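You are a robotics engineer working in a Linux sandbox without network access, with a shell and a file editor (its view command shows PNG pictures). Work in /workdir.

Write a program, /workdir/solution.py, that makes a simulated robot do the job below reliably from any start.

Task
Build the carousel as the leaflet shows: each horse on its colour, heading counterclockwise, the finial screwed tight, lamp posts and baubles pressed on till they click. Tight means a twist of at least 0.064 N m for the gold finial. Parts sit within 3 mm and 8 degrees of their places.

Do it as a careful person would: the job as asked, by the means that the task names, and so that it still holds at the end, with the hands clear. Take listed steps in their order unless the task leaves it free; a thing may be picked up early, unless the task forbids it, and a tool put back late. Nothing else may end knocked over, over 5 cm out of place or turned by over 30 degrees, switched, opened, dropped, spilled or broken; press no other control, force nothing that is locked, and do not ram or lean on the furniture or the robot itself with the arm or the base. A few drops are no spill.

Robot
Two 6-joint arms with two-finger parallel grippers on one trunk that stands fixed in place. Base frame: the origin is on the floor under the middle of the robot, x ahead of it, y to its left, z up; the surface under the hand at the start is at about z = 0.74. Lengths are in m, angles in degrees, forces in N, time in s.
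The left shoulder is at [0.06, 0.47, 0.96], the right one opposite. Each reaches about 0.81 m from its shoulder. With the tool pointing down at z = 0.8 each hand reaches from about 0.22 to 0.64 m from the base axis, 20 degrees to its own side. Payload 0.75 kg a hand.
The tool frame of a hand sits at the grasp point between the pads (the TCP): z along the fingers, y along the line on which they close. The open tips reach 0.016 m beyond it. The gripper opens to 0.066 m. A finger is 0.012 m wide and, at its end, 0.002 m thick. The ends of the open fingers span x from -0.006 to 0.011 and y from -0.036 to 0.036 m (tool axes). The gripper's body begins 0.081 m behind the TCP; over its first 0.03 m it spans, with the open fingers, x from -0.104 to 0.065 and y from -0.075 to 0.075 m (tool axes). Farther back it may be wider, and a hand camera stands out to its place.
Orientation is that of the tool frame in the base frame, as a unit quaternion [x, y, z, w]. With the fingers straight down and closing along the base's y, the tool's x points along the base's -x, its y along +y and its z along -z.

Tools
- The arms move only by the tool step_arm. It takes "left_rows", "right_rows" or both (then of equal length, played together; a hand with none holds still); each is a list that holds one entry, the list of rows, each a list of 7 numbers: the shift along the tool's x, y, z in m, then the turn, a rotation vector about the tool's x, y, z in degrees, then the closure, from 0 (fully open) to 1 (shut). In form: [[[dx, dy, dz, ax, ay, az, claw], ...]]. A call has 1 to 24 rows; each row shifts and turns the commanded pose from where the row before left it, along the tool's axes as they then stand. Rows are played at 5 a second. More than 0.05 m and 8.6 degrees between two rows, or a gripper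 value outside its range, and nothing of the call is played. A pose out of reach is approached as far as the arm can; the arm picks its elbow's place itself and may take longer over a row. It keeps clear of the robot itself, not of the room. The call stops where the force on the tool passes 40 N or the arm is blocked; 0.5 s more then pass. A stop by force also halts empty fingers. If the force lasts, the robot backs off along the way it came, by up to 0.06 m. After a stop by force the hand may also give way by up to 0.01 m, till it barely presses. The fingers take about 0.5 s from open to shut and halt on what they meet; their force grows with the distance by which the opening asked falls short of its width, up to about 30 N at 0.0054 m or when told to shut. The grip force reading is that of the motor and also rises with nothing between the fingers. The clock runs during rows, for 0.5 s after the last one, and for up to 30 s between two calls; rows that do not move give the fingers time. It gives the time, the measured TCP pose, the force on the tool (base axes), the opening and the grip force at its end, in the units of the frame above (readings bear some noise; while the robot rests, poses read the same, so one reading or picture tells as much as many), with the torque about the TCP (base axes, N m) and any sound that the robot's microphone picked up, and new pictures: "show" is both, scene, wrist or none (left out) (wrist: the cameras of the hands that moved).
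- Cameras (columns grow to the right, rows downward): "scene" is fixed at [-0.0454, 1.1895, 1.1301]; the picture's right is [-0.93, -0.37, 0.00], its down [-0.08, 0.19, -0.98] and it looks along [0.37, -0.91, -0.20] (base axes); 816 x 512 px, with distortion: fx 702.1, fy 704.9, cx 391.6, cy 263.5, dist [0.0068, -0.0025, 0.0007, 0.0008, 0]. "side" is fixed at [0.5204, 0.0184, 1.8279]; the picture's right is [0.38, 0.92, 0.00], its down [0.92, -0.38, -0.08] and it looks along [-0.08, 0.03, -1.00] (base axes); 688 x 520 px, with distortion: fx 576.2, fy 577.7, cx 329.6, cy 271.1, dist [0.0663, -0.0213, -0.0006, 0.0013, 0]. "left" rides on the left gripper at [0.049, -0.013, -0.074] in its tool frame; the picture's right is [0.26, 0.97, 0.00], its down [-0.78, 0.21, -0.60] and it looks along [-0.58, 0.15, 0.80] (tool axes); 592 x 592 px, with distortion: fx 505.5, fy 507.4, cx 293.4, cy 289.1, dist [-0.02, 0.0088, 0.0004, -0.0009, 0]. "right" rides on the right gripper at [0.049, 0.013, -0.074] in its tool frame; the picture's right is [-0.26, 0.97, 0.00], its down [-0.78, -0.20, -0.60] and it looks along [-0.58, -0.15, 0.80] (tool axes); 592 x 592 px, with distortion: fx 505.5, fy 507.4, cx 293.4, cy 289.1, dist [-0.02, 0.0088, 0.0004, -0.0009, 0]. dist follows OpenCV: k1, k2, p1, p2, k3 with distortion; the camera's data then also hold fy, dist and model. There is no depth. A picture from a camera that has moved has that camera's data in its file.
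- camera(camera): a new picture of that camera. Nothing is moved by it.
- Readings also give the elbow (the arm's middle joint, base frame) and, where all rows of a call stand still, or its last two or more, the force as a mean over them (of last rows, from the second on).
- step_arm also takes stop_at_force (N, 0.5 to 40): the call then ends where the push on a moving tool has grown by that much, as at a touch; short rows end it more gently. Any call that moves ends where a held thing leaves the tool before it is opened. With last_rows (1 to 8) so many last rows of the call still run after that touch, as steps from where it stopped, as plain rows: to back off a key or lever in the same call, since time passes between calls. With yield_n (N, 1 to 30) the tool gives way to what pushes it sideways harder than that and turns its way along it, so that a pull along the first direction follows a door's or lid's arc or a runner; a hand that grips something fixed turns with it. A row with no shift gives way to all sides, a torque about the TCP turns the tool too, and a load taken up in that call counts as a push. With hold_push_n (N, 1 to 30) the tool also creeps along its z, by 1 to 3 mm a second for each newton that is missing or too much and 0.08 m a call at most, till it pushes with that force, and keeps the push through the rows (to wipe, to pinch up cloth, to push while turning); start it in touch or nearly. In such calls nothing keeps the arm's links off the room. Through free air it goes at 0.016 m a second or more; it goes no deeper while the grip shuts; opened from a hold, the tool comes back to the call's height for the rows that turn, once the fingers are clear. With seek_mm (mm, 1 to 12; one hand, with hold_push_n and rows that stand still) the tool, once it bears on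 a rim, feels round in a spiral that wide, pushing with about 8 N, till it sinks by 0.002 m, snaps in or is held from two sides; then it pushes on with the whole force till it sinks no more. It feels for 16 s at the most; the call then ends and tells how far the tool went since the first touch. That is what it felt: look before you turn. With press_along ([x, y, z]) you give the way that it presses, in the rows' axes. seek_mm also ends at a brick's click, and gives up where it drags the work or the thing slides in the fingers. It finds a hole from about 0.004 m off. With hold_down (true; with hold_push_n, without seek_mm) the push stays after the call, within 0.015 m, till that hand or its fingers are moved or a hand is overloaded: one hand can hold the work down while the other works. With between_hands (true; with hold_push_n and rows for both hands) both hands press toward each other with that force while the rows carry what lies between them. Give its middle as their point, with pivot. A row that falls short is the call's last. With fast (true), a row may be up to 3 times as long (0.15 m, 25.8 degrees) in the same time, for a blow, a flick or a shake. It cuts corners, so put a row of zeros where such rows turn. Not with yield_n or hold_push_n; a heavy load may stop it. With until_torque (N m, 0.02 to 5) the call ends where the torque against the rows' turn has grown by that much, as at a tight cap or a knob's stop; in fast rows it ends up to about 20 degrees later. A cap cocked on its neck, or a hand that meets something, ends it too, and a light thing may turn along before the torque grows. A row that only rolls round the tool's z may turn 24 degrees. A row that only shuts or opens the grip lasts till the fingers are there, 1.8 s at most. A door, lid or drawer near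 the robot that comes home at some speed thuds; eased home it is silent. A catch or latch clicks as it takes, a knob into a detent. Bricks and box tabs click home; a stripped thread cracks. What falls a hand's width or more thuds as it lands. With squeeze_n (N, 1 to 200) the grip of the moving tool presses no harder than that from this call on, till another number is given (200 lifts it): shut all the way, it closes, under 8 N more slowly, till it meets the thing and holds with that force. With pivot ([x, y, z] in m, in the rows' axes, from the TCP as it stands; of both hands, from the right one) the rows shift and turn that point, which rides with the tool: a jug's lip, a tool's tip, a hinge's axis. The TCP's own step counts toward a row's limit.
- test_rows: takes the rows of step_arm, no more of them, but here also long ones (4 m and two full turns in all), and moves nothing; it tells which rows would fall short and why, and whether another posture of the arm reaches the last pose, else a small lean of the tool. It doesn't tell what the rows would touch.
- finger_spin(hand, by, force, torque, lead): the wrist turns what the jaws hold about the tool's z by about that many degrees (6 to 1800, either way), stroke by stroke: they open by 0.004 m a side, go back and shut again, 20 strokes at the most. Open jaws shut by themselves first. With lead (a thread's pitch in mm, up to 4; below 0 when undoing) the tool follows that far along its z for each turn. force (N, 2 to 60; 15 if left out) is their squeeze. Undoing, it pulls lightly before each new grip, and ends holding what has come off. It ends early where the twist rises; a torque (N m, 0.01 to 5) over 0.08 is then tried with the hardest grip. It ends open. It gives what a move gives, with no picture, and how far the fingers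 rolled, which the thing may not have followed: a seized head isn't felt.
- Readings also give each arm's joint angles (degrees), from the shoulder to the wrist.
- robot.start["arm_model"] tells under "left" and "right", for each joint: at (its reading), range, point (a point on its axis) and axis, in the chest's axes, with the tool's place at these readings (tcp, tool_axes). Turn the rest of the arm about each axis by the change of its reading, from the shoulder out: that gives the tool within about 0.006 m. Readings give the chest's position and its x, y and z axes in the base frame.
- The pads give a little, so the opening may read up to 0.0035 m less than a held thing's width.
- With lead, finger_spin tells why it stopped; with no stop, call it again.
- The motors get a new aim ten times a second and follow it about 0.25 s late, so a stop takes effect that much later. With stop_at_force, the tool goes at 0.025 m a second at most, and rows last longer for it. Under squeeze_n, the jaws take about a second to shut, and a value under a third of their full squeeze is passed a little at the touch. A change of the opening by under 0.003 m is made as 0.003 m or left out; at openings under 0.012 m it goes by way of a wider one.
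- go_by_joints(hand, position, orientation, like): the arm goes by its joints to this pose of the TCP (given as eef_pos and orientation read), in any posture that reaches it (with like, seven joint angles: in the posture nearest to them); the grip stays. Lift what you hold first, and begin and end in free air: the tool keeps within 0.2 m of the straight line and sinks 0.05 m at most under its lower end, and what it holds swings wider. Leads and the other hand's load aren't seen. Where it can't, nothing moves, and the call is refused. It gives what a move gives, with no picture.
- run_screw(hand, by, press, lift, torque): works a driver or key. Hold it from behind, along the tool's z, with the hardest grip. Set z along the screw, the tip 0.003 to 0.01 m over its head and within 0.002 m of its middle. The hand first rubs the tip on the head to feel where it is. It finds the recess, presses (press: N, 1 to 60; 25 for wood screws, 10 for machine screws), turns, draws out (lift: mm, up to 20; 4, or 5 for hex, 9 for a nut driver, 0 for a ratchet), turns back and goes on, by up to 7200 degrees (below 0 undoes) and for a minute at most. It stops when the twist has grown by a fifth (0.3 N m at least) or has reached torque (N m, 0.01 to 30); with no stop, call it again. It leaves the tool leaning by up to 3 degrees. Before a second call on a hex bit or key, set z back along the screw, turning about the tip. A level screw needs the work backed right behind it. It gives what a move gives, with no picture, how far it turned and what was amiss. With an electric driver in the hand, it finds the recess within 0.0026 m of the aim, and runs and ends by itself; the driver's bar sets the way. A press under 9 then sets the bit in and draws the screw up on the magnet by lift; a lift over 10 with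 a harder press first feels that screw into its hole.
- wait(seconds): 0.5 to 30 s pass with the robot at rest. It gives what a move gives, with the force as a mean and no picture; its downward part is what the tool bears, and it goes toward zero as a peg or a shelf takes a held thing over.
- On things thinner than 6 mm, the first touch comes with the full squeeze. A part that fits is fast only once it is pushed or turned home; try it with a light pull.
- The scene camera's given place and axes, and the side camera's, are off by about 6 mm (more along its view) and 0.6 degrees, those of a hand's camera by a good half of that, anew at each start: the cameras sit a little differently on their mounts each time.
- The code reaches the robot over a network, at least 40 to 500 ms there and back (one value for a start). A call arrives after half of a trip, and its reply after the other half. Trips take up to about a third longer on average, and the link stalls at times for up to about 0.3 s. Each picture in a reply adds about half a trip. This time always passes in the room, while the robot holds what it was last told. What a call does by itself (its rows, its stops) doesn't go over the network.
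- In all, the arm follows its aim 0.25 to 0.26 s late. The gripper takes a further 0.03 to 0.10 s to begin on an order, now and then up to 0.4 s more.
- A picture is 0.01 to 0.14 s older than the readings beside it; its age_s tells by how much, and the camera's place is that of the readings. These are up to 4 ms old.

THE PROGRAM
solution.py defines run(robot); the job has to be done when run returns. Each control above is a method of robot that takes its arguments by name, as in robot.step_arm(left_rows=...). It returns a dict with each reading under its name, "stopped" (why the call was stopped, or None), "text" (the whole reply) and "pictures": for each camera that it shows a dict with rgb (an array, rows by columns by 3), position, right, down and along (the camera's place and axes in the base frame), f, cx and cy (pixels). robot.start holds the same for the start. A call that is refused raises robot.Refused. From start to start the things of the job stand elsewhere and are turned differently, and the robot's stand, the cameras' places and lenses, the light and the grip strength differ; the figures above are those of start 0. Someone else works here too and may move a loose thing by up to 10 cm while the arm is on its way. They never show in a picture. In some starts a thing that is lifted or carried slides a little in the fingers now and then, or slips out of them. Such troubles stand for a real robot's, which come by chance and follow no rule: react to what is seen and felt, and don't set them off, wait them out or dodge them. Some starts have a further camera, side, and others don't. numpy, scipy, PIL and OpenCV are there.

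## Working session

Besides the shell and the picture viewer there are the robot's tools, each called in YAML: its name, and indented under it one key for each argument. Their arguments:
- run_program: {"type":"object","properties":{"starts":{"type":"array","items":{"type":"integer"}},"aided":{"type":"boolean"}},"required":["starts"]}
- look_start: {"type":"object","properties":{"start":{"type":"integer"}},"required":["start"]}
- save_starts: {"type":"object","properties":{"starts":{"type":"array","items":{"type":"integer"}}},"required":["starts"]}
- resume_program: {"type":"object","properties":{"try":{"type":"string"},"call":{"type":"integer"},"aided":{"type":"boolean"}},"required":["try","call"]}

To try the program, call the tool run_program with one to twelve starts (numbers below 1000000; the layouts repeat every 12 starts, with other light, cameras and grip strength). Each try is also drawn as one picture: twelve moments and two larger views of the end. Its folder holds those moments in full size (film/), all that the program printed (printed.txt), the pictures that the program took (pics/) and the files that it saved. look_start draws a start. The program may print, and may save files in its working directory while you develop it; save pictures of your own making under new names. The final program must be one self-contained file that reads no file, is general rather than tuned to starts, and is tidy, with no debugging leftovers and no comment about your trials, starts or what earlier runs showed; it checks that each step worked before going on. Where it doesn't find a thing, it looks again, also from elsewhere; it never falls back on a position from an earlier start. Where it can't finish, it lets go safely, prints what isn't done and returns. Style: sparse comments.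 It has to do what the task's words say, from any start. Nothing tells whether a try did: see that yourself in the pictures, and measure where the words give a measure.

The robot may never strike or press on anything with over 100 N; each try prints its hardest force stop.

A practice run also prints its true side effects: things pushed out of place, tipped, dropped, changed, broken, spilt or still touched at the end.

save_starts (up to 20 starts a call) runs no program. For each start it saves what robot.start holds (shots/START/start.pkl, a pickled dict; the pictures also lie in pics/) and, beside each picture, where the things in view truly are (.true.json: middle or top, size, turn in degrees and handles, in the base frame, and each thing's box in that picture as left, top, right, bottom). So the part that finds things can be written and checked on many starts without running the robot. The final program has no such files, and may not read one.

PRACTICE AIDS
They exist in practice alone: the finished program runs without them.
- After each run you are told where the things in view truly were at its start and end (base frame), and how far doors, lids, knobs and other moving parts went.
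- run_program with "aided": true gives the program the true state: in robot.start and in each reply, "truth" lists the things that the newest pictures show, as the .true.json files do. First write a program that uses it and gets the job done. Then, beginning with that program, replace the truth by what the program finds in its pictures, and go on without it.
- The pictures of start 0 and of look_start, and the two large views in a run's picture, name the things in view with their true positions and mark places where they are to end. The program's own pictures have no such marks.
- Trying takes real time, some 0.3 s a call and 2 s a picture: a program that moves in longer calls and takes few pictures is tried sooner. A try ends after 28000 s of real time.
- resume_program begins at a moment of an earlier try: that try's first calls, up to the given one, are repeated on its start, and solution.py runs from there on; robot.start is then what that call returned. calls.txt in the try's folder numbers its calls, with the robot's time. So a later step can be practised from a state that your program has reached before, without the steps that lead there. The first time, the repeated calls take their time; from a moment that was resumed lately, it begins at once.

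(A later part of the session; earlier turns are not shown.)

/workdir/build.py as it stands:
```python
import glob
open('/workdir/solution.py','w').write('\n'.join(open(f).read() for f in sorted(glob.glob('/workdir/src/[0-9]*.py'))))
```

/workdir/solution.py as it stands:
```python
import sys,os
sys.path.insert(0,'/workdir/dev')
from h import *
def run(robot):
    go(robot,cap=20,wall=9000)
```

run_program:
  starts: [230,231,232,233,234,235,236,237,238,239,240,241]
  aided: true

```text
start 230: the program ran to its end; ended at 1913 s after 1107 calls; force stops 0; side effects: none; picture: runs/045_start230/film.png
truly, at the start (base frame, m): pink horse middle [0.345, -0.15, 0.784], turned 109.0 degrees; teal horse middle [0.322, -0.049, 0.784], turned -11.0 degrees; purple horse middle [0.358, 0.06, 0.784], turned 22.0 degrees; white horse middle [0.38, 0.003, 0.784], turned -103.0 degrees; lower column middle [0.37, -0.184, 0.757], turned 96.0 degrees; upper column middle [0.53, -0.195, 0.797], turned -90.0 degrees; striped canopy middle [0.51, 0.28, 0.775], turned -90.0 degrees; lamp post middle [0.644, 0.205, 0.759], turned -1.0 degrees; lamp post middle [0.62, -0.033, 0.759], turned -63.0 degrees; lamp post middle [0.558, -0.124, 0.759], turned 64.0 degrees; lamp post middle [0.655, -0.138, 0.753], turned -15.0 degrees; gold finial middle [0.389, 0.24, 0.752], turned -166.0 degrees; purple bauble middle [0.6, 0.386, 0.76], turned -147.0 degrees; purple bauble middle [0.627, 0.343, 0.763], turned -90.0 degrees; purple bauble middle [0.649, 0.311, 0.76], turned -89.0 degrees; purple bauble middle [0.627, 0.239, 0.763], turned -90.0 degrees
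truly, at the end (base frame, m): pink horse middle [0.477, 0.096, 0.824], turned -90.0 degrees; teal horse middle [0.529, 0.052, 0.824], turned 0.0 degrees; purple horse middle [0.572, 0.105, 0.824], turned 90.0 degrees; white horse middle [0.52, 0.148, 0.824], turned -180.0 degrees; lower column middle [0.525, 0.1, 0.805], turned -91.0 degrees; upper column middle [0.524, 0.1, 0.872], turned -1.0 degrees; striped canopy middle [0.525, 0.1, 0.893], turned 90.0 degrees; lamp post middle [0.572, 0.053, 0.813], turned 122.0 degrees; lamp post middle [0.478, 0.147, 0.813], turned -91.0 degrees; lamp post middle [0.572, 0.147, 0.813], turned 129.0 degrees; lamp post middle [0.478, 0.053, 0.813], turned 142.0 degrees; gold finial middle [0.524, 0.1, 0.933], turned -21.0 degrees; purple bauble middle [0.524, 0.046, 0.902], turned 175.0 degrees; purple bauble middle [0.471, 0.101, 0.902], turned 98.0 degrees; purple bauble middle [0.579, 0.1, 0.902], turned 111.0 degrees; purple bauble middle [0.525, 0.154, 0.902], turned -16.0 degrees
done 16 t1912 ok

start 231: the program ran to its end; ended at 1962 s after 1126 calls; force stops 0; side effects: none; picture: runs/045_start231/film.png
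truly, at the start (base frame, m): pink horse middle [0.465, -0.33, 0.789], turned -90.0 degrees; teal horse middle [0.367, -0.179, 0.784], turned -165.0 degrees; purple horse middle [0.357, -0.128, 0.784], turned -171.0 degrees; white horse middle [0.53, -0.33, 0.789], turned -90.0 degrees; lower column middle [0.448, -0.455, 0.765], turned 107.0 degrees; upper column middle [0.329, -0.313, 0.792], turned -138.0 degrees; striped canopy middle [0.468, 0.081, 0.775], turned 105.0 degrees; lamp post middle [0.664, -0.267, 0.747], turned -12.0 degrees; lamp post middle [0.636, -0.108, 0.759], turned 29.0 degrees; lamp post middle [0.642, -0.144, 0.757], turned 25.0 degrees; lamp post middle [0.653, -0.39, 0.755], turned -14.0 degrees; gold finial middle [0.536, 0.221, 0.764], turned -2.0 degrees; purple bauble middle [0.569, 0.195, 0.76], turned -167.0 degrees; purple bauble middle [0.627, 0.184, 0.76], turned -134.0 degrees; purple bauble middle [0.593, 0.114, 0.76], turned -75.0 degrees; purple bauble middle [0.59, -0.201, 0.76], turned -106.0 degrees
truly, at the end (base frame, m): pink horse middle [0.478, -0.104, 0.824], turned -90.0 degrees; teal horse middle [0.53, -0.148, 0.824], turned 0.0 degrees; purple horse middle [0.573, -0.095, 0.824], turned 90.0 degrees; white horse middle [0.521, -0.051, 0.824], turned 180.0 degrees; lower column middle [0.525, -0.1, 0.805], turned 178.0 degrees; upper column middle [0.526, -0.1, 0.872], turned -2.0 degrees; striped canopy middle [0.526, -0.099, 0.893], turned 88.0 degrees; lamp post middle [0.478, -0.147, 0.813], turned -73.0 degrees; lamp post middle [0.479, -0.053, 0.813], turned 154.0 degrees; lamp post middle [0.572, -0.147, 0.813], turned -68.0 degrees; lamp post middle [0.573, -0.053, 0.813], turned 168.0 degrees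; gold finial middle [0.526, -0.099, 0.933], turned 2.0 degrees; purple bauble middle [0.472, -0.097, 0.902], turned 91.0 degrees; purple bauble middle [0.528, -0.045, 0.902], turned 135.0 degrees; purple bauble middle [0.524, -0.153, 0.902], turned -71.0 degrees; purple bauble middle [0.58, -0.101, 0.902], turned -107.0 degrees
done 16 t1962 ok

start 232: the program ran to its end; ended at 2030 s after 1176 calls; force stops 0; side effects: none; picture: runs/045_start232/film.png
truly, at the start (base frame, m): pink horse middle [0.403, -0.268, 0.784], turned 68.0 degrees; teal horse middle [0.465, -0.145, 0.789], turned -90.0 degrees; purple horse middle [0.53, -0.145, 0.789], turned -90.0 degrees; white horse middle [0.53, -0.23, 0.789], turned -90.0 degrees; lower column middle [0.329, -0.373, 0.765], turned -146.0 degrees; upper column middle [0.341, -0.063, 0.792], turned 151.0 degrees; striped canopy middle [0.51, 0.18, 0.775], turned -90.0 degrees; lamp post middle [0.656, -0.185, 0.753], turned -60.0 degrees; lamp post middle [0.625, -0.068, 0.759], turned -22.0 degrees; lamp post middle [0.64, -0.222, 0.759], turned -74.0 degrees; lamp post middle [0.615, -0.302, 0.759], turned -3.0 degrees; gold finial middle [0.475, 0.308, 0.764], turned -32.0 degrees; purple bauble middle [0.611, 0.281, 0.76], turned 17.0 degrees; purple bauble middle [0.564, 0.297, 0.76], turned 66.0 degrees; purple bauble middle [0.682, 0.232, 0.748], turned 82.0 degrees; purple bauble middle [0.637, 0.094, 0.76], turned -37.0 degrees
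truly, at the end (base frame, m): pink horse middle [0.477, -0.004, 0.824], turned -90.0 degrees; teal horse middle [0.529, -0.047, 0.824], turned 0.0 degrees; purple horse middle [0.573, 0.005, 0.824], turned 89.0 degrees; white horse middle [0.52, 0.048, 0.824], turned 180.0 degrees; lower column middle [0.525, 0.0, 0.805], turned 92.0 degrees; upper column middle [0.525, 0.0, 0.872], turned -177.0 degrees; striped canopy middle [0.525, 0.001, 0.893], turned 2.0 degrees; lamp post middle [0.478, -0.047, 0.813], turned 140.0 degrees; lamp post middle [0.478, 0.047, 0.813], turned 174.0 degrees; lamp post middle [0.572, -0.047, 0.813], turned -123.0 degrees; lamp post middle [0.572, 0.047, 0.813], turned 74.0 degrees; gold finial middle [0.525, 0.0, 0.933], turned 48.0 degrees; purple bauble middle [0.471, -0.001, 0.902], turned 89.0 degrees; purple bauble middle [0.527, -0.053, 0.902], turned 161.0 degrees; purple bauble middle [0.579, 0.002, 0.902], turned -156.0 degrees; purple bauble middle [0.524, 0.055, 0.902], turned 64.0 degrees
done 16 t2030 ok

start 233: the program ran to its end; ended at 2510 s after 1358 calls; force stops 0; side effects: none; picture: runs/045_start233/film.png
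truly, at the start (base frame, m): pink horse middle [0.465, -0.23, 0.789], turned -90.0 degrees; teal horse middle [0.357, 0.0, 0.784], turned 0.0 degrees; purple horse middle [0.402, -0.081, 0.784], turned -87.0 degrees; white horse middle [0.53, -0.23, 0.789], turned -90.0 degrees; lower column middle [0.414, -0.408, 0.765], turned 160.0 degrees; upper column middle [0.342, -0.184, 0.757], turned 81.0 degrees; striped canopy middle [0.422, 0.226, 0.775], turned 16.0 degrees; lamp post middle [0.566, -0.174, 0.759], turned 9.0 degrees; lamp post middle [0.662, -0.084, 0.747], turned 0.0 degrees; lamp post middle [0.667, -0.178, 0.747], turned -28.0 degrees; lamp post middle [0.59, -0.267, 0.759], turned -14.0 degrees; gold finial middle [0.511, 0.344, 0.749], turned -162.0 degrees; purple bauble middle [0.601, 0.297, 0.76], turned 120.0 degrees; purple bauble middle [0.626, 0.233, 0.76], turned -10.0 degrees; purple bauble middle [0.631, 0.013, 0.76], turned -102.0 degrees; purple bauble middle [0.671, 0.133, 0.748], turned 112.0 degrees
truly, at the end (base frame, m): pink horse middle [0.477, -0.004, 0.824], turned -90.0 degrees; teal horse middle [0.53, -0.048, 0.824], turned 0.0 degrees; purple horse middle [0.573, 0.004, 0.824], turned 90.0 degrees; white horse middle [0.521, 0.048, 0.824], turned 179.0 degrees; lower column middle [0.525, 0.0, 0.805], turned -92.0 degrees; upper column middle [0.526, 0.0, 0.872], turned -92.0 degrees; striped canopy middle [0.526, 0.0, 0.893], turned 90.0 degrees; lamp post middle [0.479, 0.047, 0.813], turned -171.0 degrees; lamp post middle [0.478, -0.047, 0.813], turned -140.0 degrees; lamp post middle [0.572, -0.047, 0.813], turned -112.0 degrees; lamp post middle [0.573, 0.047, 0.813], turned -127.0 degrees; gold finial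 middle [0.526, 0.0, 0.933], turned 87.0 degrees; purple bauble middle [0.58, 0.001, 0.902], turned -88.0 degrees; purple bauble middle [0.472, 0.0, 0.902], turned 80.0 degrees; purple bauble middle [0.525, 0.054, 0.902], turned -79.0 degrees; purple bauble middle [0.526, -0.054, 0.902], turned 168.0 degrees
done 16 t2510 ok

start 234: the program ran to its end; ended at 2031 s after 1268 calls; force stops 0; side effects: none; picture: runs/045_start234/film.png
truly, at the start (base frame, m): pink horse middle [0.357, -0.256, 0.784], turned -129.0 degrees; teal horse middle [0.353, -0.022, 0.784], turned 3.0 degrees; purple horse middle [0.405, -0.149, 0.784], turned -46.0 degrees; white horse middle [0.343, -0.086, 0.784], turned -165.0 degrees; lower column middle [0.451, -0.403, 0.765], turned 129.0 degrees; upper column middle [0.53, -0.295, 0.797], turned -90.0 degrees; striped canopy middle [0.396, 0.218, 0.772], turned -94.0 degrees; lamp post middle [0.644, 0.066, 0.759], turned -47.0 degrees; lamp post middle [0.592, -0.216, 0.759], turned -76.0 degrees; lamp post middle [0.559, -0.217, 0.759], turned -43.0 degrees; lamp post middle [0.635, -0.3, 0.759], turned -29.0 degrees; gold finial middle [0.509, 0.359, 0.752], turned -173.0 degrees; purple bauble middle [0.627, 0.295, 0.763], turned -90.0 degrees; purple bauble middle [0.591, 0.278, 0.76], turned -4.0 degrees; purple bauble middle [0.662, 0.105, 0.748], turned 35.0 degrees; purple bauble middle [0.623, -0.149, 0.76], turned 114.0 degrees
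truly, at the end (base frame, m): pink horse middle [0.478, -0.004, 0.824], turned -90.0 degrees; teal horse middle [0.53, -0.048, 0.824], turned 0.0 degrees; purple horse middle [0.573, 0.005, 0.824], turned 90.0 degrees; white horse middle [0.521, 0.048, 0.824], turned 179.0 degrees; lower column middle [0.525, 0.0, 0.805], turned -89.0 degrees; upper column middle [0.525, 0.0, 0.872], turned 1.0 degrees; striped canopy middle [0.525, 0.0, 0.893], turned 2.0 degrees; lamp post middle [0.572, 0.047, 0.813], turned 155.0 degrees; lamp post middle [0.478, 0.047, 0.813], turned -165.0 degrees; lamp post middle [0.572, -0.047, 0.813], turned -134.0 degrees; lamp post middle [0.478, -0.047, 0.813], turned -145.0 degrees; gold finial middle [0.525, 0.0, 0.933], turned 0.0 degrees; purple bauble middle [0.524, 0.054, 0.902], turned -163.0 degrees; purple bauble middle [0.579, 0.002, 0.902], turned 103.0 degrees; purple bauble middle [0.471, -0.002, 0.902], turned 24.0 degrees; purple bauble middle [0.527, -0.054, 0.902], turned 98.0 degrees
done 16 t2031 ok

start 235: the program ran to its end; ended at 1951 s after 1074 calls; force stops 0; side effects: none; picture: runs/045_start235/film.png
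truly, at the start (base frame, m): pink horse middle [0.411, -0.026, 0.784], turned 45.0 degrees; teal horse middle [0.412, 0.04, 0.784], turned 43.0 degrees; purple horse middle [0.406, -0.172, 0.784], turned -7.0 degrees; white horse middle [0.403, -0.133, 0.784], turned -170.0 degrees; lower column middle [0.47, -0.279, 0.765], turned 88.0 degrees; upper column middle [0.53, -0.195, 0.797], turned -90.0 degrees; striped canopy middle [0.447, 0.307, 0.775], turned 107.0 degrees; lamp post middle [0.601, -0.048, 0.759], turned -144.0 degrees; lamp post middle [0.565, -0.089, 0.759], turned -65.0 degrees; lamp post middle [0.622, -0.085, 0.759], turned -26.0 degrees; lamp post middle [0.634, -0.186, 0.759], turned 68.0 degrees; gold finial middle [0.552, 0.473, 0.749], turned 177.0 degrees; purple bauble middle [0.598, 0.362, 0.76], turned -37.0 degrees; purple bauble middle [0.583, 0.398, 0.76], turned -165.0 degrees; purple bauble middle [0.637, -0.044, 0.76], turned 77.0 degrees; purple bauble middle [0.571, 0.288, 0.76], turned -107.0 degrees
truly, at the end (base frame, m): pink horse middle [0.477, 0.095, 0.824], turned -90.0 degrees; teal horse middle [0.529, 0.052, 0.824], turned -1.0 degrees; purple horse middle [0.573, 0.104, 0.824], turned 90.0 degrees; white horse middle [0.521, 0.148, 0.824], turned -180.0 degrees; lower column middle [0.525, 0.1, 0.805], turned -90.0 degrees; upper column middle [0.524, 0.101, 0.872], turned 0.0 degrees; striped canopy middle [0.525, 0.101, 0.893], turned -91.0 degrees; lamp post middle [0.478, 0.053, 0.813], turned 98.0 degrees; lamp post middle [0.572, 0.147, 0.813], turned 71.0 degrees; lamp post middle [0.478, 0.147, 0.813], turned -163.0 degrees; lamp post middle [0.572, 0.053, 0.813], turned -95.0 degrees; gold finial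 middle [0.524, 0.1, 0.933], turned 146.0 degrees; purple bauble middle [0.579, 0.099, 0.902], turned 90.0 degrees; purple bauble middle [0.526, 0.155, 0.902], turned 69.0 degrees; purple bauble middle [0.471, 0.102, 0.902], turned 47.0 degrees; purple bauble middle [0.523, 0.047, 0.902], turned -177.0 degrees
done 16 t1951 ok

start 236: the program ran to its end; ended at 2334 s after 1320 calls; force stops 0; side effects: none; picture: runs/045_start236/film.png
truly, at the start (base frame, m): pink horse middle [0.333, -0.226, 0.784], turned 164.0 degrees; teal horse middle [0.346, -0.063, 0.784], turned -31.0 degrees; purple horse middle [0.292, -0.125, 0.784], turned 37.0 degrees; white horse middle [0.53, -0.23, 0.789], turned -90.0 degrees; lower column middle [0.401, -0.328, 0.765], turned 119.0 degrees; upper column middle [0.53, -0.295, 0.797], turned -90.0 degrees; striped canopy middle [0.51, 0.18, 0.775], turned -90.0 degrees; lamp post middle [0.557, -0.162, 0.759], turned 9.0 degrees; lamp post middle [0.663, -0.085, 0.753], turned 29.0 degrees; lamp post middle [0.635, -0.199, 0.759], turned 4.0 degrees; lamp post middle [0.573, -0.277, 0.759], turned 59.0 degrees; gold finial middle [0.51, 0.295, 0.769], turned -90.0 degrees; purple bauble middle [0.593, 0.289, 0.76], turned 138.0 degrees; purple bauble middle [0.659, 0.24, 0.751], turned 18.0 degrees; purple bauble middle [0.662, 0.075, 0.748], turned 81.0 degrees; purple bauble middle [0.575, -0.11, 0.76], turned 162.0 degrees
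truly, at the end (base frame, m): pink horse middle [0.478, -0.004, 0.824], turned -90.0 degrees; teal horse middle [0.53, -0.048, 0.824], turned 0.0 degrees; purple horse middle [0.574, 0.004, 0.824], turned 90.0 degrees; white horse middle [0.522, 0.049, 0.824], turned 180.0 degrees; lower column middle [0.526, 0.0, 0.805], turned 0.0 degrees; upper column middle [0.525, 0.001, 0.872], turned 1.0 degrees; striped canopy middle [0.525, 0.001, 0.893], turned -1.0 degrees; lamp post middle [0.573, 0.047, 0.813], turned -173.0 degrees; lamp post middle [0.478, -0.047, 0.813], turned 163.0 degrees; lamp post middle [0.479, 0.047, 0.813], turned 167.0 degrees; lamp post middle [0.572, -0.047, 0.813], turned -133.0 degrees; gold finial middle [0.525, 0.001, 0.933], turned 176.0 degrees; purple bauble middle [0.579, 0.0, 0.902], turned -112.0 degrees; purple bauble middle [0.524, -0.053, 0.902], turned -165.0 degrees; purple bauble middle [0.526, 0.055, 0.902], turned 140.0 degrees; purple bauble middle [0.471, 0.001, 0.902], turned 77.0 degrees
done 16 t2334 ok

start 237: the program ran to its end; ended at 2250 s after 1150 calls; force stops 0; side effects: none; picture: runs/045_start237/film.png
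truly, at the start (base frame, m): pink horse middle [0.386, -0.015, 0.784], turned 70.0 degrees; teal horse middle [0.465, -0.145, 0.789], turned -90.0 degrees; purple horse middle [0.342, -0.16, 0.784], turned 114.0 degrees; white horse middle [0.53, -0.23, 0.789], turned -90.0 degrees; lower column middle [0.431, -0.381, 0.757], turned -5.0 degrees; upper column middle [0.53, -0.295, 0.797], turned -90.0 degrees; striped canopy middle [0.406, 0.203, 0.773], turned 93.0 degrees; lamp post middle [0.577, 0.113, 0.759], turned 35.0 degrees; lamp post middle [0.555, -0.183, 0.759], turned 83.0 degrees; lamp post middle [0.651, -0.153, 0.755], turned 6.0 degrees; lamp post middle [0.558, -0.255, 0.759], turned -55.0 degrees; gold finial middle [0.41, 0.088, 0.749], turned 105.0 degrees; purple bauble middle [0.584, 0.232, 0.76], turned -172.0 degrees; purple bauble middle [0.634, 0.276, 0.76], turned -100.0 degrees; purple bauble middle [0.642, 0.027, 0.76], turned -60.0 degrees; purple bauble middle [0.585, -0.125, 0.76], turned 156.0 degrees
truly, at the end (base frame, m): pink horse middle [0.477, -0.004, 0.824], turned -90.0 degrees; teal horse middle [0.53, -0.048, 0.824], turned -1.0 degrees; purple horse middle [0.574, 0.005, 0.824], turned 90.0 degrees; white horse middle [0.522, 0.048, 0.824], turned 180.0 degrees; lower column middle [0.526, 0.0, 0.805], turned 89.0 degrees; upper column middle [0.526, 0.0, 0.872], turned -2.0 degrees; striped canopy middle [0.526, -0.001, 0.893], turned -1.0 degrees; lamp post middle [0.573, 0.047, 0.813], turned 98.0 degrees; lamp post middle [0.479, 0.047, 0.813], turned 10.0 degrees; lamp post middle [0.572, -0.047, 0.813], turned -160.0 degrees; lamp post middle [0.478, -0.047, 0.813], turned 100.0 degrees; gold finial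 middle [0.526, 0.0, 0.933], turned -44.0 degrees; purple bauble middle [0.472, 0.0, 0.902], turned 164.0 degrees; purple bauble middle [0.527, 0.053, 0.902], turned 90.0 degrees; purple bauble middle [0.525, -0.055, 0.902], turned 171.0 degrees; purple bauble middle [0.58, -0.002, 0.902], turned -150.0 degrees
done 16 t2250 ok

start 238: the program ran to its end; ended at 2282 s after 1307 calls; force stops 0; side effects: none; picture: runs/045_start238/film.png
truly, at the start (base frame, m): pink horse middle [0.465, -0.33, 0.789], turned -90.0 degrees; teal horse middle [0.353, -0.358, 0.784], turned -132.0 degrees; purple horse middle [0.53, -0.245, 0.789], turned -90.0 degrees; white horse middle [0.409, -0.142, 0.784], turned -89.0 degrees; lower column middle [0.335, -0.426, 0.765], turned 145.0 degrees; upper column middle [0.33, -0.144, 0.792], turned -158.0 degrees; striped canopy middle [0.51, 0.08, 0.775], turned -90.0 degrees; lamp post middle [0.645, -0.139, 0.759], turned -38.0 degrees; lamp post middle [0.635, -0.051, 0.759], turned 67.0 degrees; lamp post middle [0.597, -0.205, 0.759], turned -11.0 degrees; lamp post middle [0.625, -0.373, 0.759], turned -20.0 degrees; gold finial middle [0.462, 0.202, 0.764], turned 78.0 degrees; purple bauble middle [0.598, 0.19, 0.76], turned -122.0 degrees; purple bauble middle [0.612, 0.152, 0.76], turned -23.0 degrees; purple bauble middle [0.677, 0.144, 0.748], turned -25.0 degrees; purple bauble middle [0.674, -0.213, 0.748], turned 178.0 degrees
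truly, at the end (base frame, m): pink horse middle [0.477, -0.105, 0.824], turned -90.0 degrees; teal horse middle [0.529, -0.148, 0.824], turned 1.0 degrees; purple horse middle [0.574, -0.096, 0.824], turned 89.0 degrees; white horse middle [0.521, -0.052, 0.824], turned 180.0 degrees; lower column middle [0.526, -0.1, 0.805], turned 0.0 degrees; upper column middle [0.526, -0.1, 0.872], turned 0.0 degrees; striped canopy middle [0.526, -0.1, 0.893], turned -89.0 degrees; lamp post middle [0.572, -0.053, 0.813], turned -173.0 degrees; lamp post middle [0.478, -0.147, 0.813], turned 87.0 degrees; lamp post middle [0.478, -0.053, 0.813], turned 148.0 degrees; lamp post middle [0.572, -0.147, 0.813], turned -103.0 degrees; gold finial middle [0.526, -0.1, 0.933], turned 56.0 degrees; purple bauble middle [0.472, -0.101, 0.902], turned 92.0 degrees; purple bauble middle [0.526, -0.046, 0.902], turned -172.0 degrees; purple bauble middle [0.527, -0.154, 0.902], turned 141.0 degrees; purple bauble middle [0.58, -0.1, 0.902], turned 88.0 degrees
done 16 t2282 ok

start 239: the program ran to its end; ended at 1798 s after 1043 calls; force stops 0; side effects: none; picture: runs/045_start239/film.png
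truly, at the start (base frame, m): pink horse middle [0.465, -0.33, 0.789], turned -90.0 degrees; teal horse middle [0.405, -0.218, 0.784], turned -37.0 degrees; purple horse middle [0.365, -0.373, 0.784], turned -63.0 degrees; white horse middle [0.53, -0.33, 0.789], turned -90.0 degrees; lower column middle [0.472, -0.478, 0.765], turned -68.0 degrees; upper column middle [0.338, -0.098, 0.757], turned -109.0 degrees; striped canopy middle [0.51, 0.08, 0.775], turned -90.0 degrees; lamp post middle [0.571, -0.21, 0.759], turned -52.0 degrees; lamp post middle [0.569, -0.243, 0.759], turned 79.0 degrees; lamp post middle [0.612, -0.221, 0.759], turned 12.0 degrees; lamp post middle [0.608, -0.394, 0.759], turned -60.0 degrees; gold finial middle [0.547, 0.258, 0.757], turned 91.0 degrees; purple bauble middle [0.606, 0.209, 0.76], turned -130.0 degrees; purple bauble middle [0.612, 0.151, 0.76], turned -35.0 degrees; purple bauble middle [0.639, -0.063, 0.76], turned -92.0 degrees; purple bauble middle [0.641, -0.14, 0.76], turned 56.0 degrees
truly, at the end (base frame, m): pink horse middle [0.48, -0.103, 0.824], turned -90.0 degrees; teal horse middle [0.532, -0.147, 0.824], turned 0.0 degrees; purple horse middle [0.576, -0.094, 0.824], turned 90.0 degrees; white horse middle [0.523, -0.051, 0.824], turned 180.0 degrees; lower column middle [0.527, -0.099, 0.805], turned 178.0 degrees; upper column middle [0.528, -0.099, 0.872], turned 88.0 degrees; striped canopy middle [0.527, -0.099, 0.893], turned -179.0 degrees; lamp post middle [0.574, -0.052, 0.813], turned -164.0 degrees; lamp post middle [0.575, -0.146, 0.813], turned -145.0 degrees; lamp post middle [0.481, -0.146, 0.813], turned 135.0 degrees; lamp post middle [0.48, -0.052, 0.813], turned 153.0 degrees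; gold finial middle [0.528, -0.099, 0.933], turned -62.0 degrees; purple bauble middle [0.581, -0.098, 0.902], turned -100.0 degrees; purple bauble middle [0.473, -0.099, 0.902], turned 143.0 degrees; purple bauble middle [0.526, -0.045, 0.902], turned 177.0 degrees; purple bauble middle [0.528, -0.153, 0.902], turned 157.0 degrees
done 16 t1798 ok

start 240: the program ran to its end; ended at 2289 s after 1283 calls; force stops 0; side effects: none; picture: runs/045_start240/film.png
truly, at the start (base frame, m): pink horse middle [0.371, -0.019, 0.784], turned 127.0 degrees; teal horse middle [0.383, 0.048, 0.784], turned -172.0 degrees; purple horse middle [0.53, -0.045, 0.789], turned -90.0 degrees; white horse middle [0.31, -0.138, 0.784], turned 173.0 degrees; lower column middle [0.474, -0.33, 0.765], turned -93.0 degrees; upper column middle [0.53, -0.195, 0.797], turned -90.0 degrees; striped canopy middle [0.39, 0.314, 0.772], turned -11.0 degrees; lamp post middle [0.653, -0.068, 0.753], turned -6.0 degrees; lamp post middle [0.578, -0.094, 0.759], turned -20.0 degrees; lamp post middle [0.605, 0.199, 0.759], turned -74.0 degrees; lamp post middle [0.578, -0.155, 0.759], turned 57.0 degrees; gold finial middle [0.404, 0.19, 0.752], turned 78.0 degrees; purple bauble middle [0.572, 0.396, 0.76], turned 142.0 degrees; purple bauble middle [0.627, 0.343, 0.763], turned -90.0 degrees; purple bauble middle [0.629, 0.073, 0.76], turned -143.0 degrees; purple bauble middle [0.666, 0.113, 0.748], turned -91.0 degrees
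truly, at the end (base frame, m): pink horse middle [0.478, 0.095, 0.824], turned -90.0 degrees; teal horse middle [0.53, 0.052, 0.824], turned 0.0 degrees; purple horse middle [0.574, 0.104, 0.824], turned 90.0 degrees; white horse middle [0.522, 0.147, 0.824], turned 180.0 degrees; lower column middle [0.526, 0.1, 0.805], turned 179.0 degrees; upper column middle [0.526, 0.1, 0.872], turned -94.0 degrees; striped canopy middle [0.527, 0.1, 0.893], turned 90.0 degrees; lamp post middle [0.479, 0.053, 0.813], turned -123.0 degrees; lamp post middle [0.573, 0.146, 0.813], turned 106.0 degrees; lamp post middle [0.479, 0.147, 0.813], turned 124.0 degrees; lamp post middle [0.573, 0.052, 0.813], turned -155.0 degrees; gold finial middle [0.526, 0.1, 0.933], turned 81.0 degrees; purple bauble middle [0.473, 0.1, 0.902], turned 84.0 degrees; purple bauble middle [0.527, 0.046, 0.902], turned -49.0 degrees; purple bauble middle [0.581, 0.099, 0.902], turned 61.0 degrees; purple bauble middle [0.527, 0.154, 0.902], turned 73.0 degrees
done 16 t2289 ok

start 241: the program ran to its end; ended at 2631 s after 1258 calls; force stops 0; side effects: none; picture: runs/045_start241/film.png
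truly, at the start (base frame, m): pink horse middle [0.318, -0.239, 0.784], turned -108.0 degrees; teal horse middle [0.355, -0.107, 0.784], turned 8.0 degrees; purple horse middle [0.53, -0.245, 0.789], turned -90.0 degrees; white horse middle [0.325, -0.159, 0.784], turned -109.0 degrees; lower column middle [0.462, -0.452, 0.765], turned -54.0 degrees; upper column middle [0.355, -0.412, 0.757], turned -67.0 degrees; striped canopy middle [0.427, 0.092, 0.775], turned 3.0 degrees; lamp post middle [0.629, -0.318, 0.759], turned -18.0 degrees; lamp post middle [0.676, -0.306, 0.747], turned 38.0 degrees; lamp post middle [0.642, -0.192, 0.759], turned 58.0 degrees; lamp post middle [0.606, -0.402, 0.759], turned -65.0 degrees; gold finial middle [0.498, 0.212, 0.764], turned -125.0 degrees; purple bauble middle [0.565, 0.167, 0.76], turned 21.0 degrees; purple bauble middle [0.629, 0.172, 0.76], turned 72.0 degrees; purple bauble middle [0.638, -0.081, 0.76], turned -20.0 degrees; purple bauble middle [0.602, 0.09, 0.76], turned -58.0 degrees
truly, at the end (base frame, m): pink horse middle [0.479, -0.103, 0.824], turned -91.0 degrees; teal horse middle [0.531, -0.147, 0.824], turned 0.0 degrees; purple horse middle [0.575, -0.095, 0.824], turned 90.0 degrees; white horse middle [0.522, -0.052, 0.824], turned 179.0 degrees; lower column middle [0.526, -0.1, 0.805], turned 89.0 degrees; upper column middle [0.526, -0.1, 0.872], turned 89.0 degrees; striped canopy middle [0.526, -0.1, 0.893], turned 0.0 degrees; lamp post middle [0.574, -0.053, 0.813], turned -180.0 degrees; lamp post middle [0.48, -0.052, 0.813], turned -165.0 degrees; lamp post middle [0.479, -0.146, 0.813], turned -163.0 degrees; lamp post middle [0.573, -0.147, 0.813], turned 165.0 degrees; gold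 finial middle [0.526, -0.1, 0.933], turned 18.0 degrees; purple bauble middle [0.526, -0.154, 0.902], turned -95.0 degrees; purple bauble middle [0.526, -0.046, 0.902], turned 74.0 degrees; purple bauble middle [0.58, -0.099, 0.902], turned 27.0 degrees; purple bauble middle [0.472, -0.1, 0.902], turned -34.0 degrees
done 16 t2631 ok
```

```bash
cd /workdir && python3 build.py && wc solution.py && cp solution.py solution_bak22.py && for s in 230 231 232 233; do echo "== $s"; wc -l runs/045_start$s/ev.txt; done; head -60 runs/045_start233/ev.txt
```

```text
  2587  16411 130527 solution.py
== 230
249 runs/045_start230/ev.txt
== 231
272 runs/045_start231/ev.txt
== 232
251 runs/045_start232/ev.txt
== 233
306 runs/045_start233/ev.txt
  22 t45 calibrate -> left n10 err[ 0.1  0.6 -0.3 -0.4 -1.6  0.5]
  60 t116 calibrate -> right n10 err[-0.2  0.   0.4  1.5 -0.4  1. ]
  76 t137 seek -> missing purpleH pinkH tealH lower upper whiteH bauble bauble bauble bauble finial post post post post
  76 t137 seek -> missing 
  76 t137 map_bench -> 36 views cpu40 canopy(-103,225,t0) purpleH(-122,-76,t0) pinkH(-60,-225,t0) tealH(-171,0,t0) lower(-111,-407,t0) upper(-178,-185,t90) whiteH(5,-225,t0) bauble(100,232,t81) bauble(105,13,t82) bauble(76,296,t78) bauble(145,132,t82) finial(-14,343,t107) post(137,-84,t89) post(142,-178,t89) post(41,-174,t89) post(65,-266,t90)
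  76 t137 make_way ck=137.0
  76 t137  move_aside bauble(100.8,232.5,-30.7)
  76 t137   grasp bauble (100.8,232.5,-30.7) l az -9 lean 19 roll 0 camunder op27
  79 t173    sight -> (101.0,232.6,-30.5) [true-(-0.3,0.5,0.6) tilt83 yaw-10 vs tilt81 yaw178]
  85 t184    feel_hold -> op14.4 [true-(-1.0,-0.4,0.9) tilt83 yaw-13 vs tilt84 yaw178]
  85 t184   set_aside left
  85 t184    put_down (-183.7,95.5,-43.0) tilt84 ()
  92 t197  move_aside bauble(145.3,132.6,-42.0)
  92 t197   grasp bauble (145.3,132.6,-42.0) l az -30 lean 35 roll 11 camover op37
  96 t205    sight -> (145.5,132.8,-43.0) [true-(0.3,-0.0,1.0) tilt86 yaw112 vs tilt83 yaw-135]
 102 t217    feel_hold -> op14.4 [true-(6.3,-1.2,1.6) tilt99 yaw166 vs tilt79 yaw-131]
 102 t217   set_aside left
 102 t217    put_down (-240.7,49.4,-43.1) tilt84 ()
 111 t232  open_up bauble(105.7,13.5,-29.7)
 111 t232   rake bauble(105.7,13.5,-29.7)
 111 t232    grasp tealH (-171.7,-0.0,-6.1) l az -14 lean 54 roll 0 camunder op15
 116 t249     sight -> (-171.7,-0.3,-5.9) [true-(-1.0,0.2,-0.2) tilt0 yaw0 vs tilt1 yaw1]
 125 t264    feel_hold -> op2.8 [true-(0.7,-0.0,-1.5) tilt12 yaw-1 vs tilt14 yaw0]
 130 t275    find bauble
 141 t290     sight -> (104.2,46.8,-30.6) [true-(-0.2,0.5,0.6) tilt86 yaw-166 vs tilt83 yaw-10]
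 141 t290     seek -> missing 
 141 t290    set_aside left
 141 t290     put_down (-73.5,434.5,-50.0) tilt0 ()
 144 t298      feel_hold -> op2.8 [true-(1.4,0.7,-1.2) tilt2 yaw60 vs tilt0 yaw60]
 149 t308  move_aside bauble(104.2,46.8,-30.6)
 149 t308   grasp bauble (104.2,46.8,-30.6) l az -59 lean 50 roll 0 camunder op32
 154 t318    sight -> (103.4,47.2,-29.4) [true-(0.6,0.1,-0.6) tilt86 yaw-166 vs tilt84 yaw-7]
 161 t332    feel_hold -> op14.4 [true-(-1.0,-0.3,0.2) tilt86 yaw-149 vs tilt85 yaw23]
 161 t332   set_aside left
 161 t332    put_down (-171.0,25.0,-50.0) tilt0 ()
 168 t346  open_up post(137.2,-84.2,-42.6)
 168 t346   move_aside post(142.2,-178.1,-43.0)
 168 t346    grasp post (142.2,-178.1,-43.0) r az 40 lean 35 roll 0 camunder op28
 171 t355     sight -> (141.2,-178.4,-42.2) [true-(0.8,0.4,-0.8) tilt90 yaw-28 vs tilt89 yaw150]
 177 t366     feel_hold -> op14.4 [true-(7.5,-4.0,-3.2) tilt98 yaw-78 vs tilt89 yaw129]
 177 t366    set_aside right
 177 t366     put_down (-197.6,-49.5,-43.2) tilt90 ()
 184 t380  open_up post(137.2,-84.2,-42.6)
 184 t380   rake post(137.2,-84.2,-42.6)
 184 t380    grasp pinkH (-60.0,-225.3,-1.1) r az -29 lean 53 roll 0 camunder op15
 188 t392     sight -> (-59.3,-226.1,-1.2) [true-(-0.7,0.9,0.2) tilt0 yaw-90 vs tilt0 yaw-90]
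 198 t411    feel_hold -> op2.8 [true-(0.3,0.3,-0.7) tilt0 yaw1 vs tilt0 yaw1]
 204 t424    find post
 214 t441     sight -> (137.1,-115.5,-42.6) [true-(-0.1,0.5,-0.4) tilt90 yaw0 vs tilt89 yaw179]
 214 t441     seek -> missing 
 217 t449    feel_hold -> op2.8 [true-(-0.2,0.4,-0.3) tilt1 yaw-1 vs tilt0 yaw0]
 222 t460    find post
 232 t476     sight -> (137.5,-147.7,-43.4) [true-(-0.5,-0.3,0.4) tilt90 yaw-1 vs tilt89 yaw178]
 232 t476     seek -> missing 
 232 t476    set_aside right
 232 t476     put_down (-189.0,-113.0,-50.0) tilt0 ()
 235 t484      feel_hold -> op2.8 [true-(-0.5,0.1,-0.2) tilt1 yaw30 vs tilt0 yaw30]
 241 t496 step 0 post ck=495.5 cpu81 wall710 mem517
 241 t496  grasp post (65.0,-266.8,-30.8) r az 76 lean 43 roll 0 camunder op20
 245 t504   sight -> (64.6,-268.5,-30.0) [true-(0.4,1.5,-1.0) tilt90 yaw-14 vs tilt89 yaw165]
```

```bash
cd /workdir && for s in $(seq 230 241); do echo "== $s"; grep -iE "fail|mishap|Trouble|stuck|slip|fell|lost|refus" runs/045_start$s/ev.txt | cut -c1-170 | head -14; done
```

```text
== 230
== 231
 116 t224    TROUBLE the bauble is not where it was @ build persist make_way move_aside grasp sight
 124 t237  TROUBLE the bauble is not where it was @ build persist find sight
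 585 t1040  TROUBLE the left arm finds no free way @ view_of watch move_to_best move travel cross
== 232
== 233
 444 t858   TROUBLE the purple horse is not where it was @ persist step set_in fetch grasp sight
 452 t872  TROUBLE the purple horse is not where it was @ build persist find sight
== 234
 314 t531   TROUBLE the lamp post is not where it was @ persist step set_in fetch grasp sight
 323 t545  TROUBLE the lamp post is not where it was @ build persist find sight
1078 t1730  TROUBLE the right arm finds no free way @ persist step set_in move travel cross
1156 t1857  TROUBLE the bauble cannot be brought to its place in this grip @ build persist step set_in enter approach
== 235
 193 t372   TROUBLE the lamp post slipped out of the hand @ set_in fetch grasp lift play take_stock
== 236
 813 t1494   TROUBLE the left arm finds no free way @ view_of watch move_to_best move travel cross
== 237
== 238
 432 t767   TROUBLE the lamp post slipped out of the hand @ grasp feel_hold look rest play take_stock
 442 t786  TROUBLE the lamp post is not where it was @ build persist find sight
== 239
 579 t1018  TROUBLE the left arm finds no free way @ view_of watch move_to_best move travel cross
 579 t1018  TROUBLE the left camera cannot be brought there @ persist step inspect view_of watch move_to_best
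== 240
== 241
 468 t1002  TROUBLE the right elbow went past straight @ travel cross swing_far swing_far swing take_stock
 482 t1033   TROUBLE the purple horse is not where it was @ persist step set_in fetch grasp sight
 490 t1048  TROUBLE the purple horse is not where it was @ build persist find sight
 564 t1203   TROUBLE the teal horse is not where it was @ persist step set_in fetch grasp sight
 572 t1218  TROUBLE the teal horse is not where it was @ build persist find sight
```

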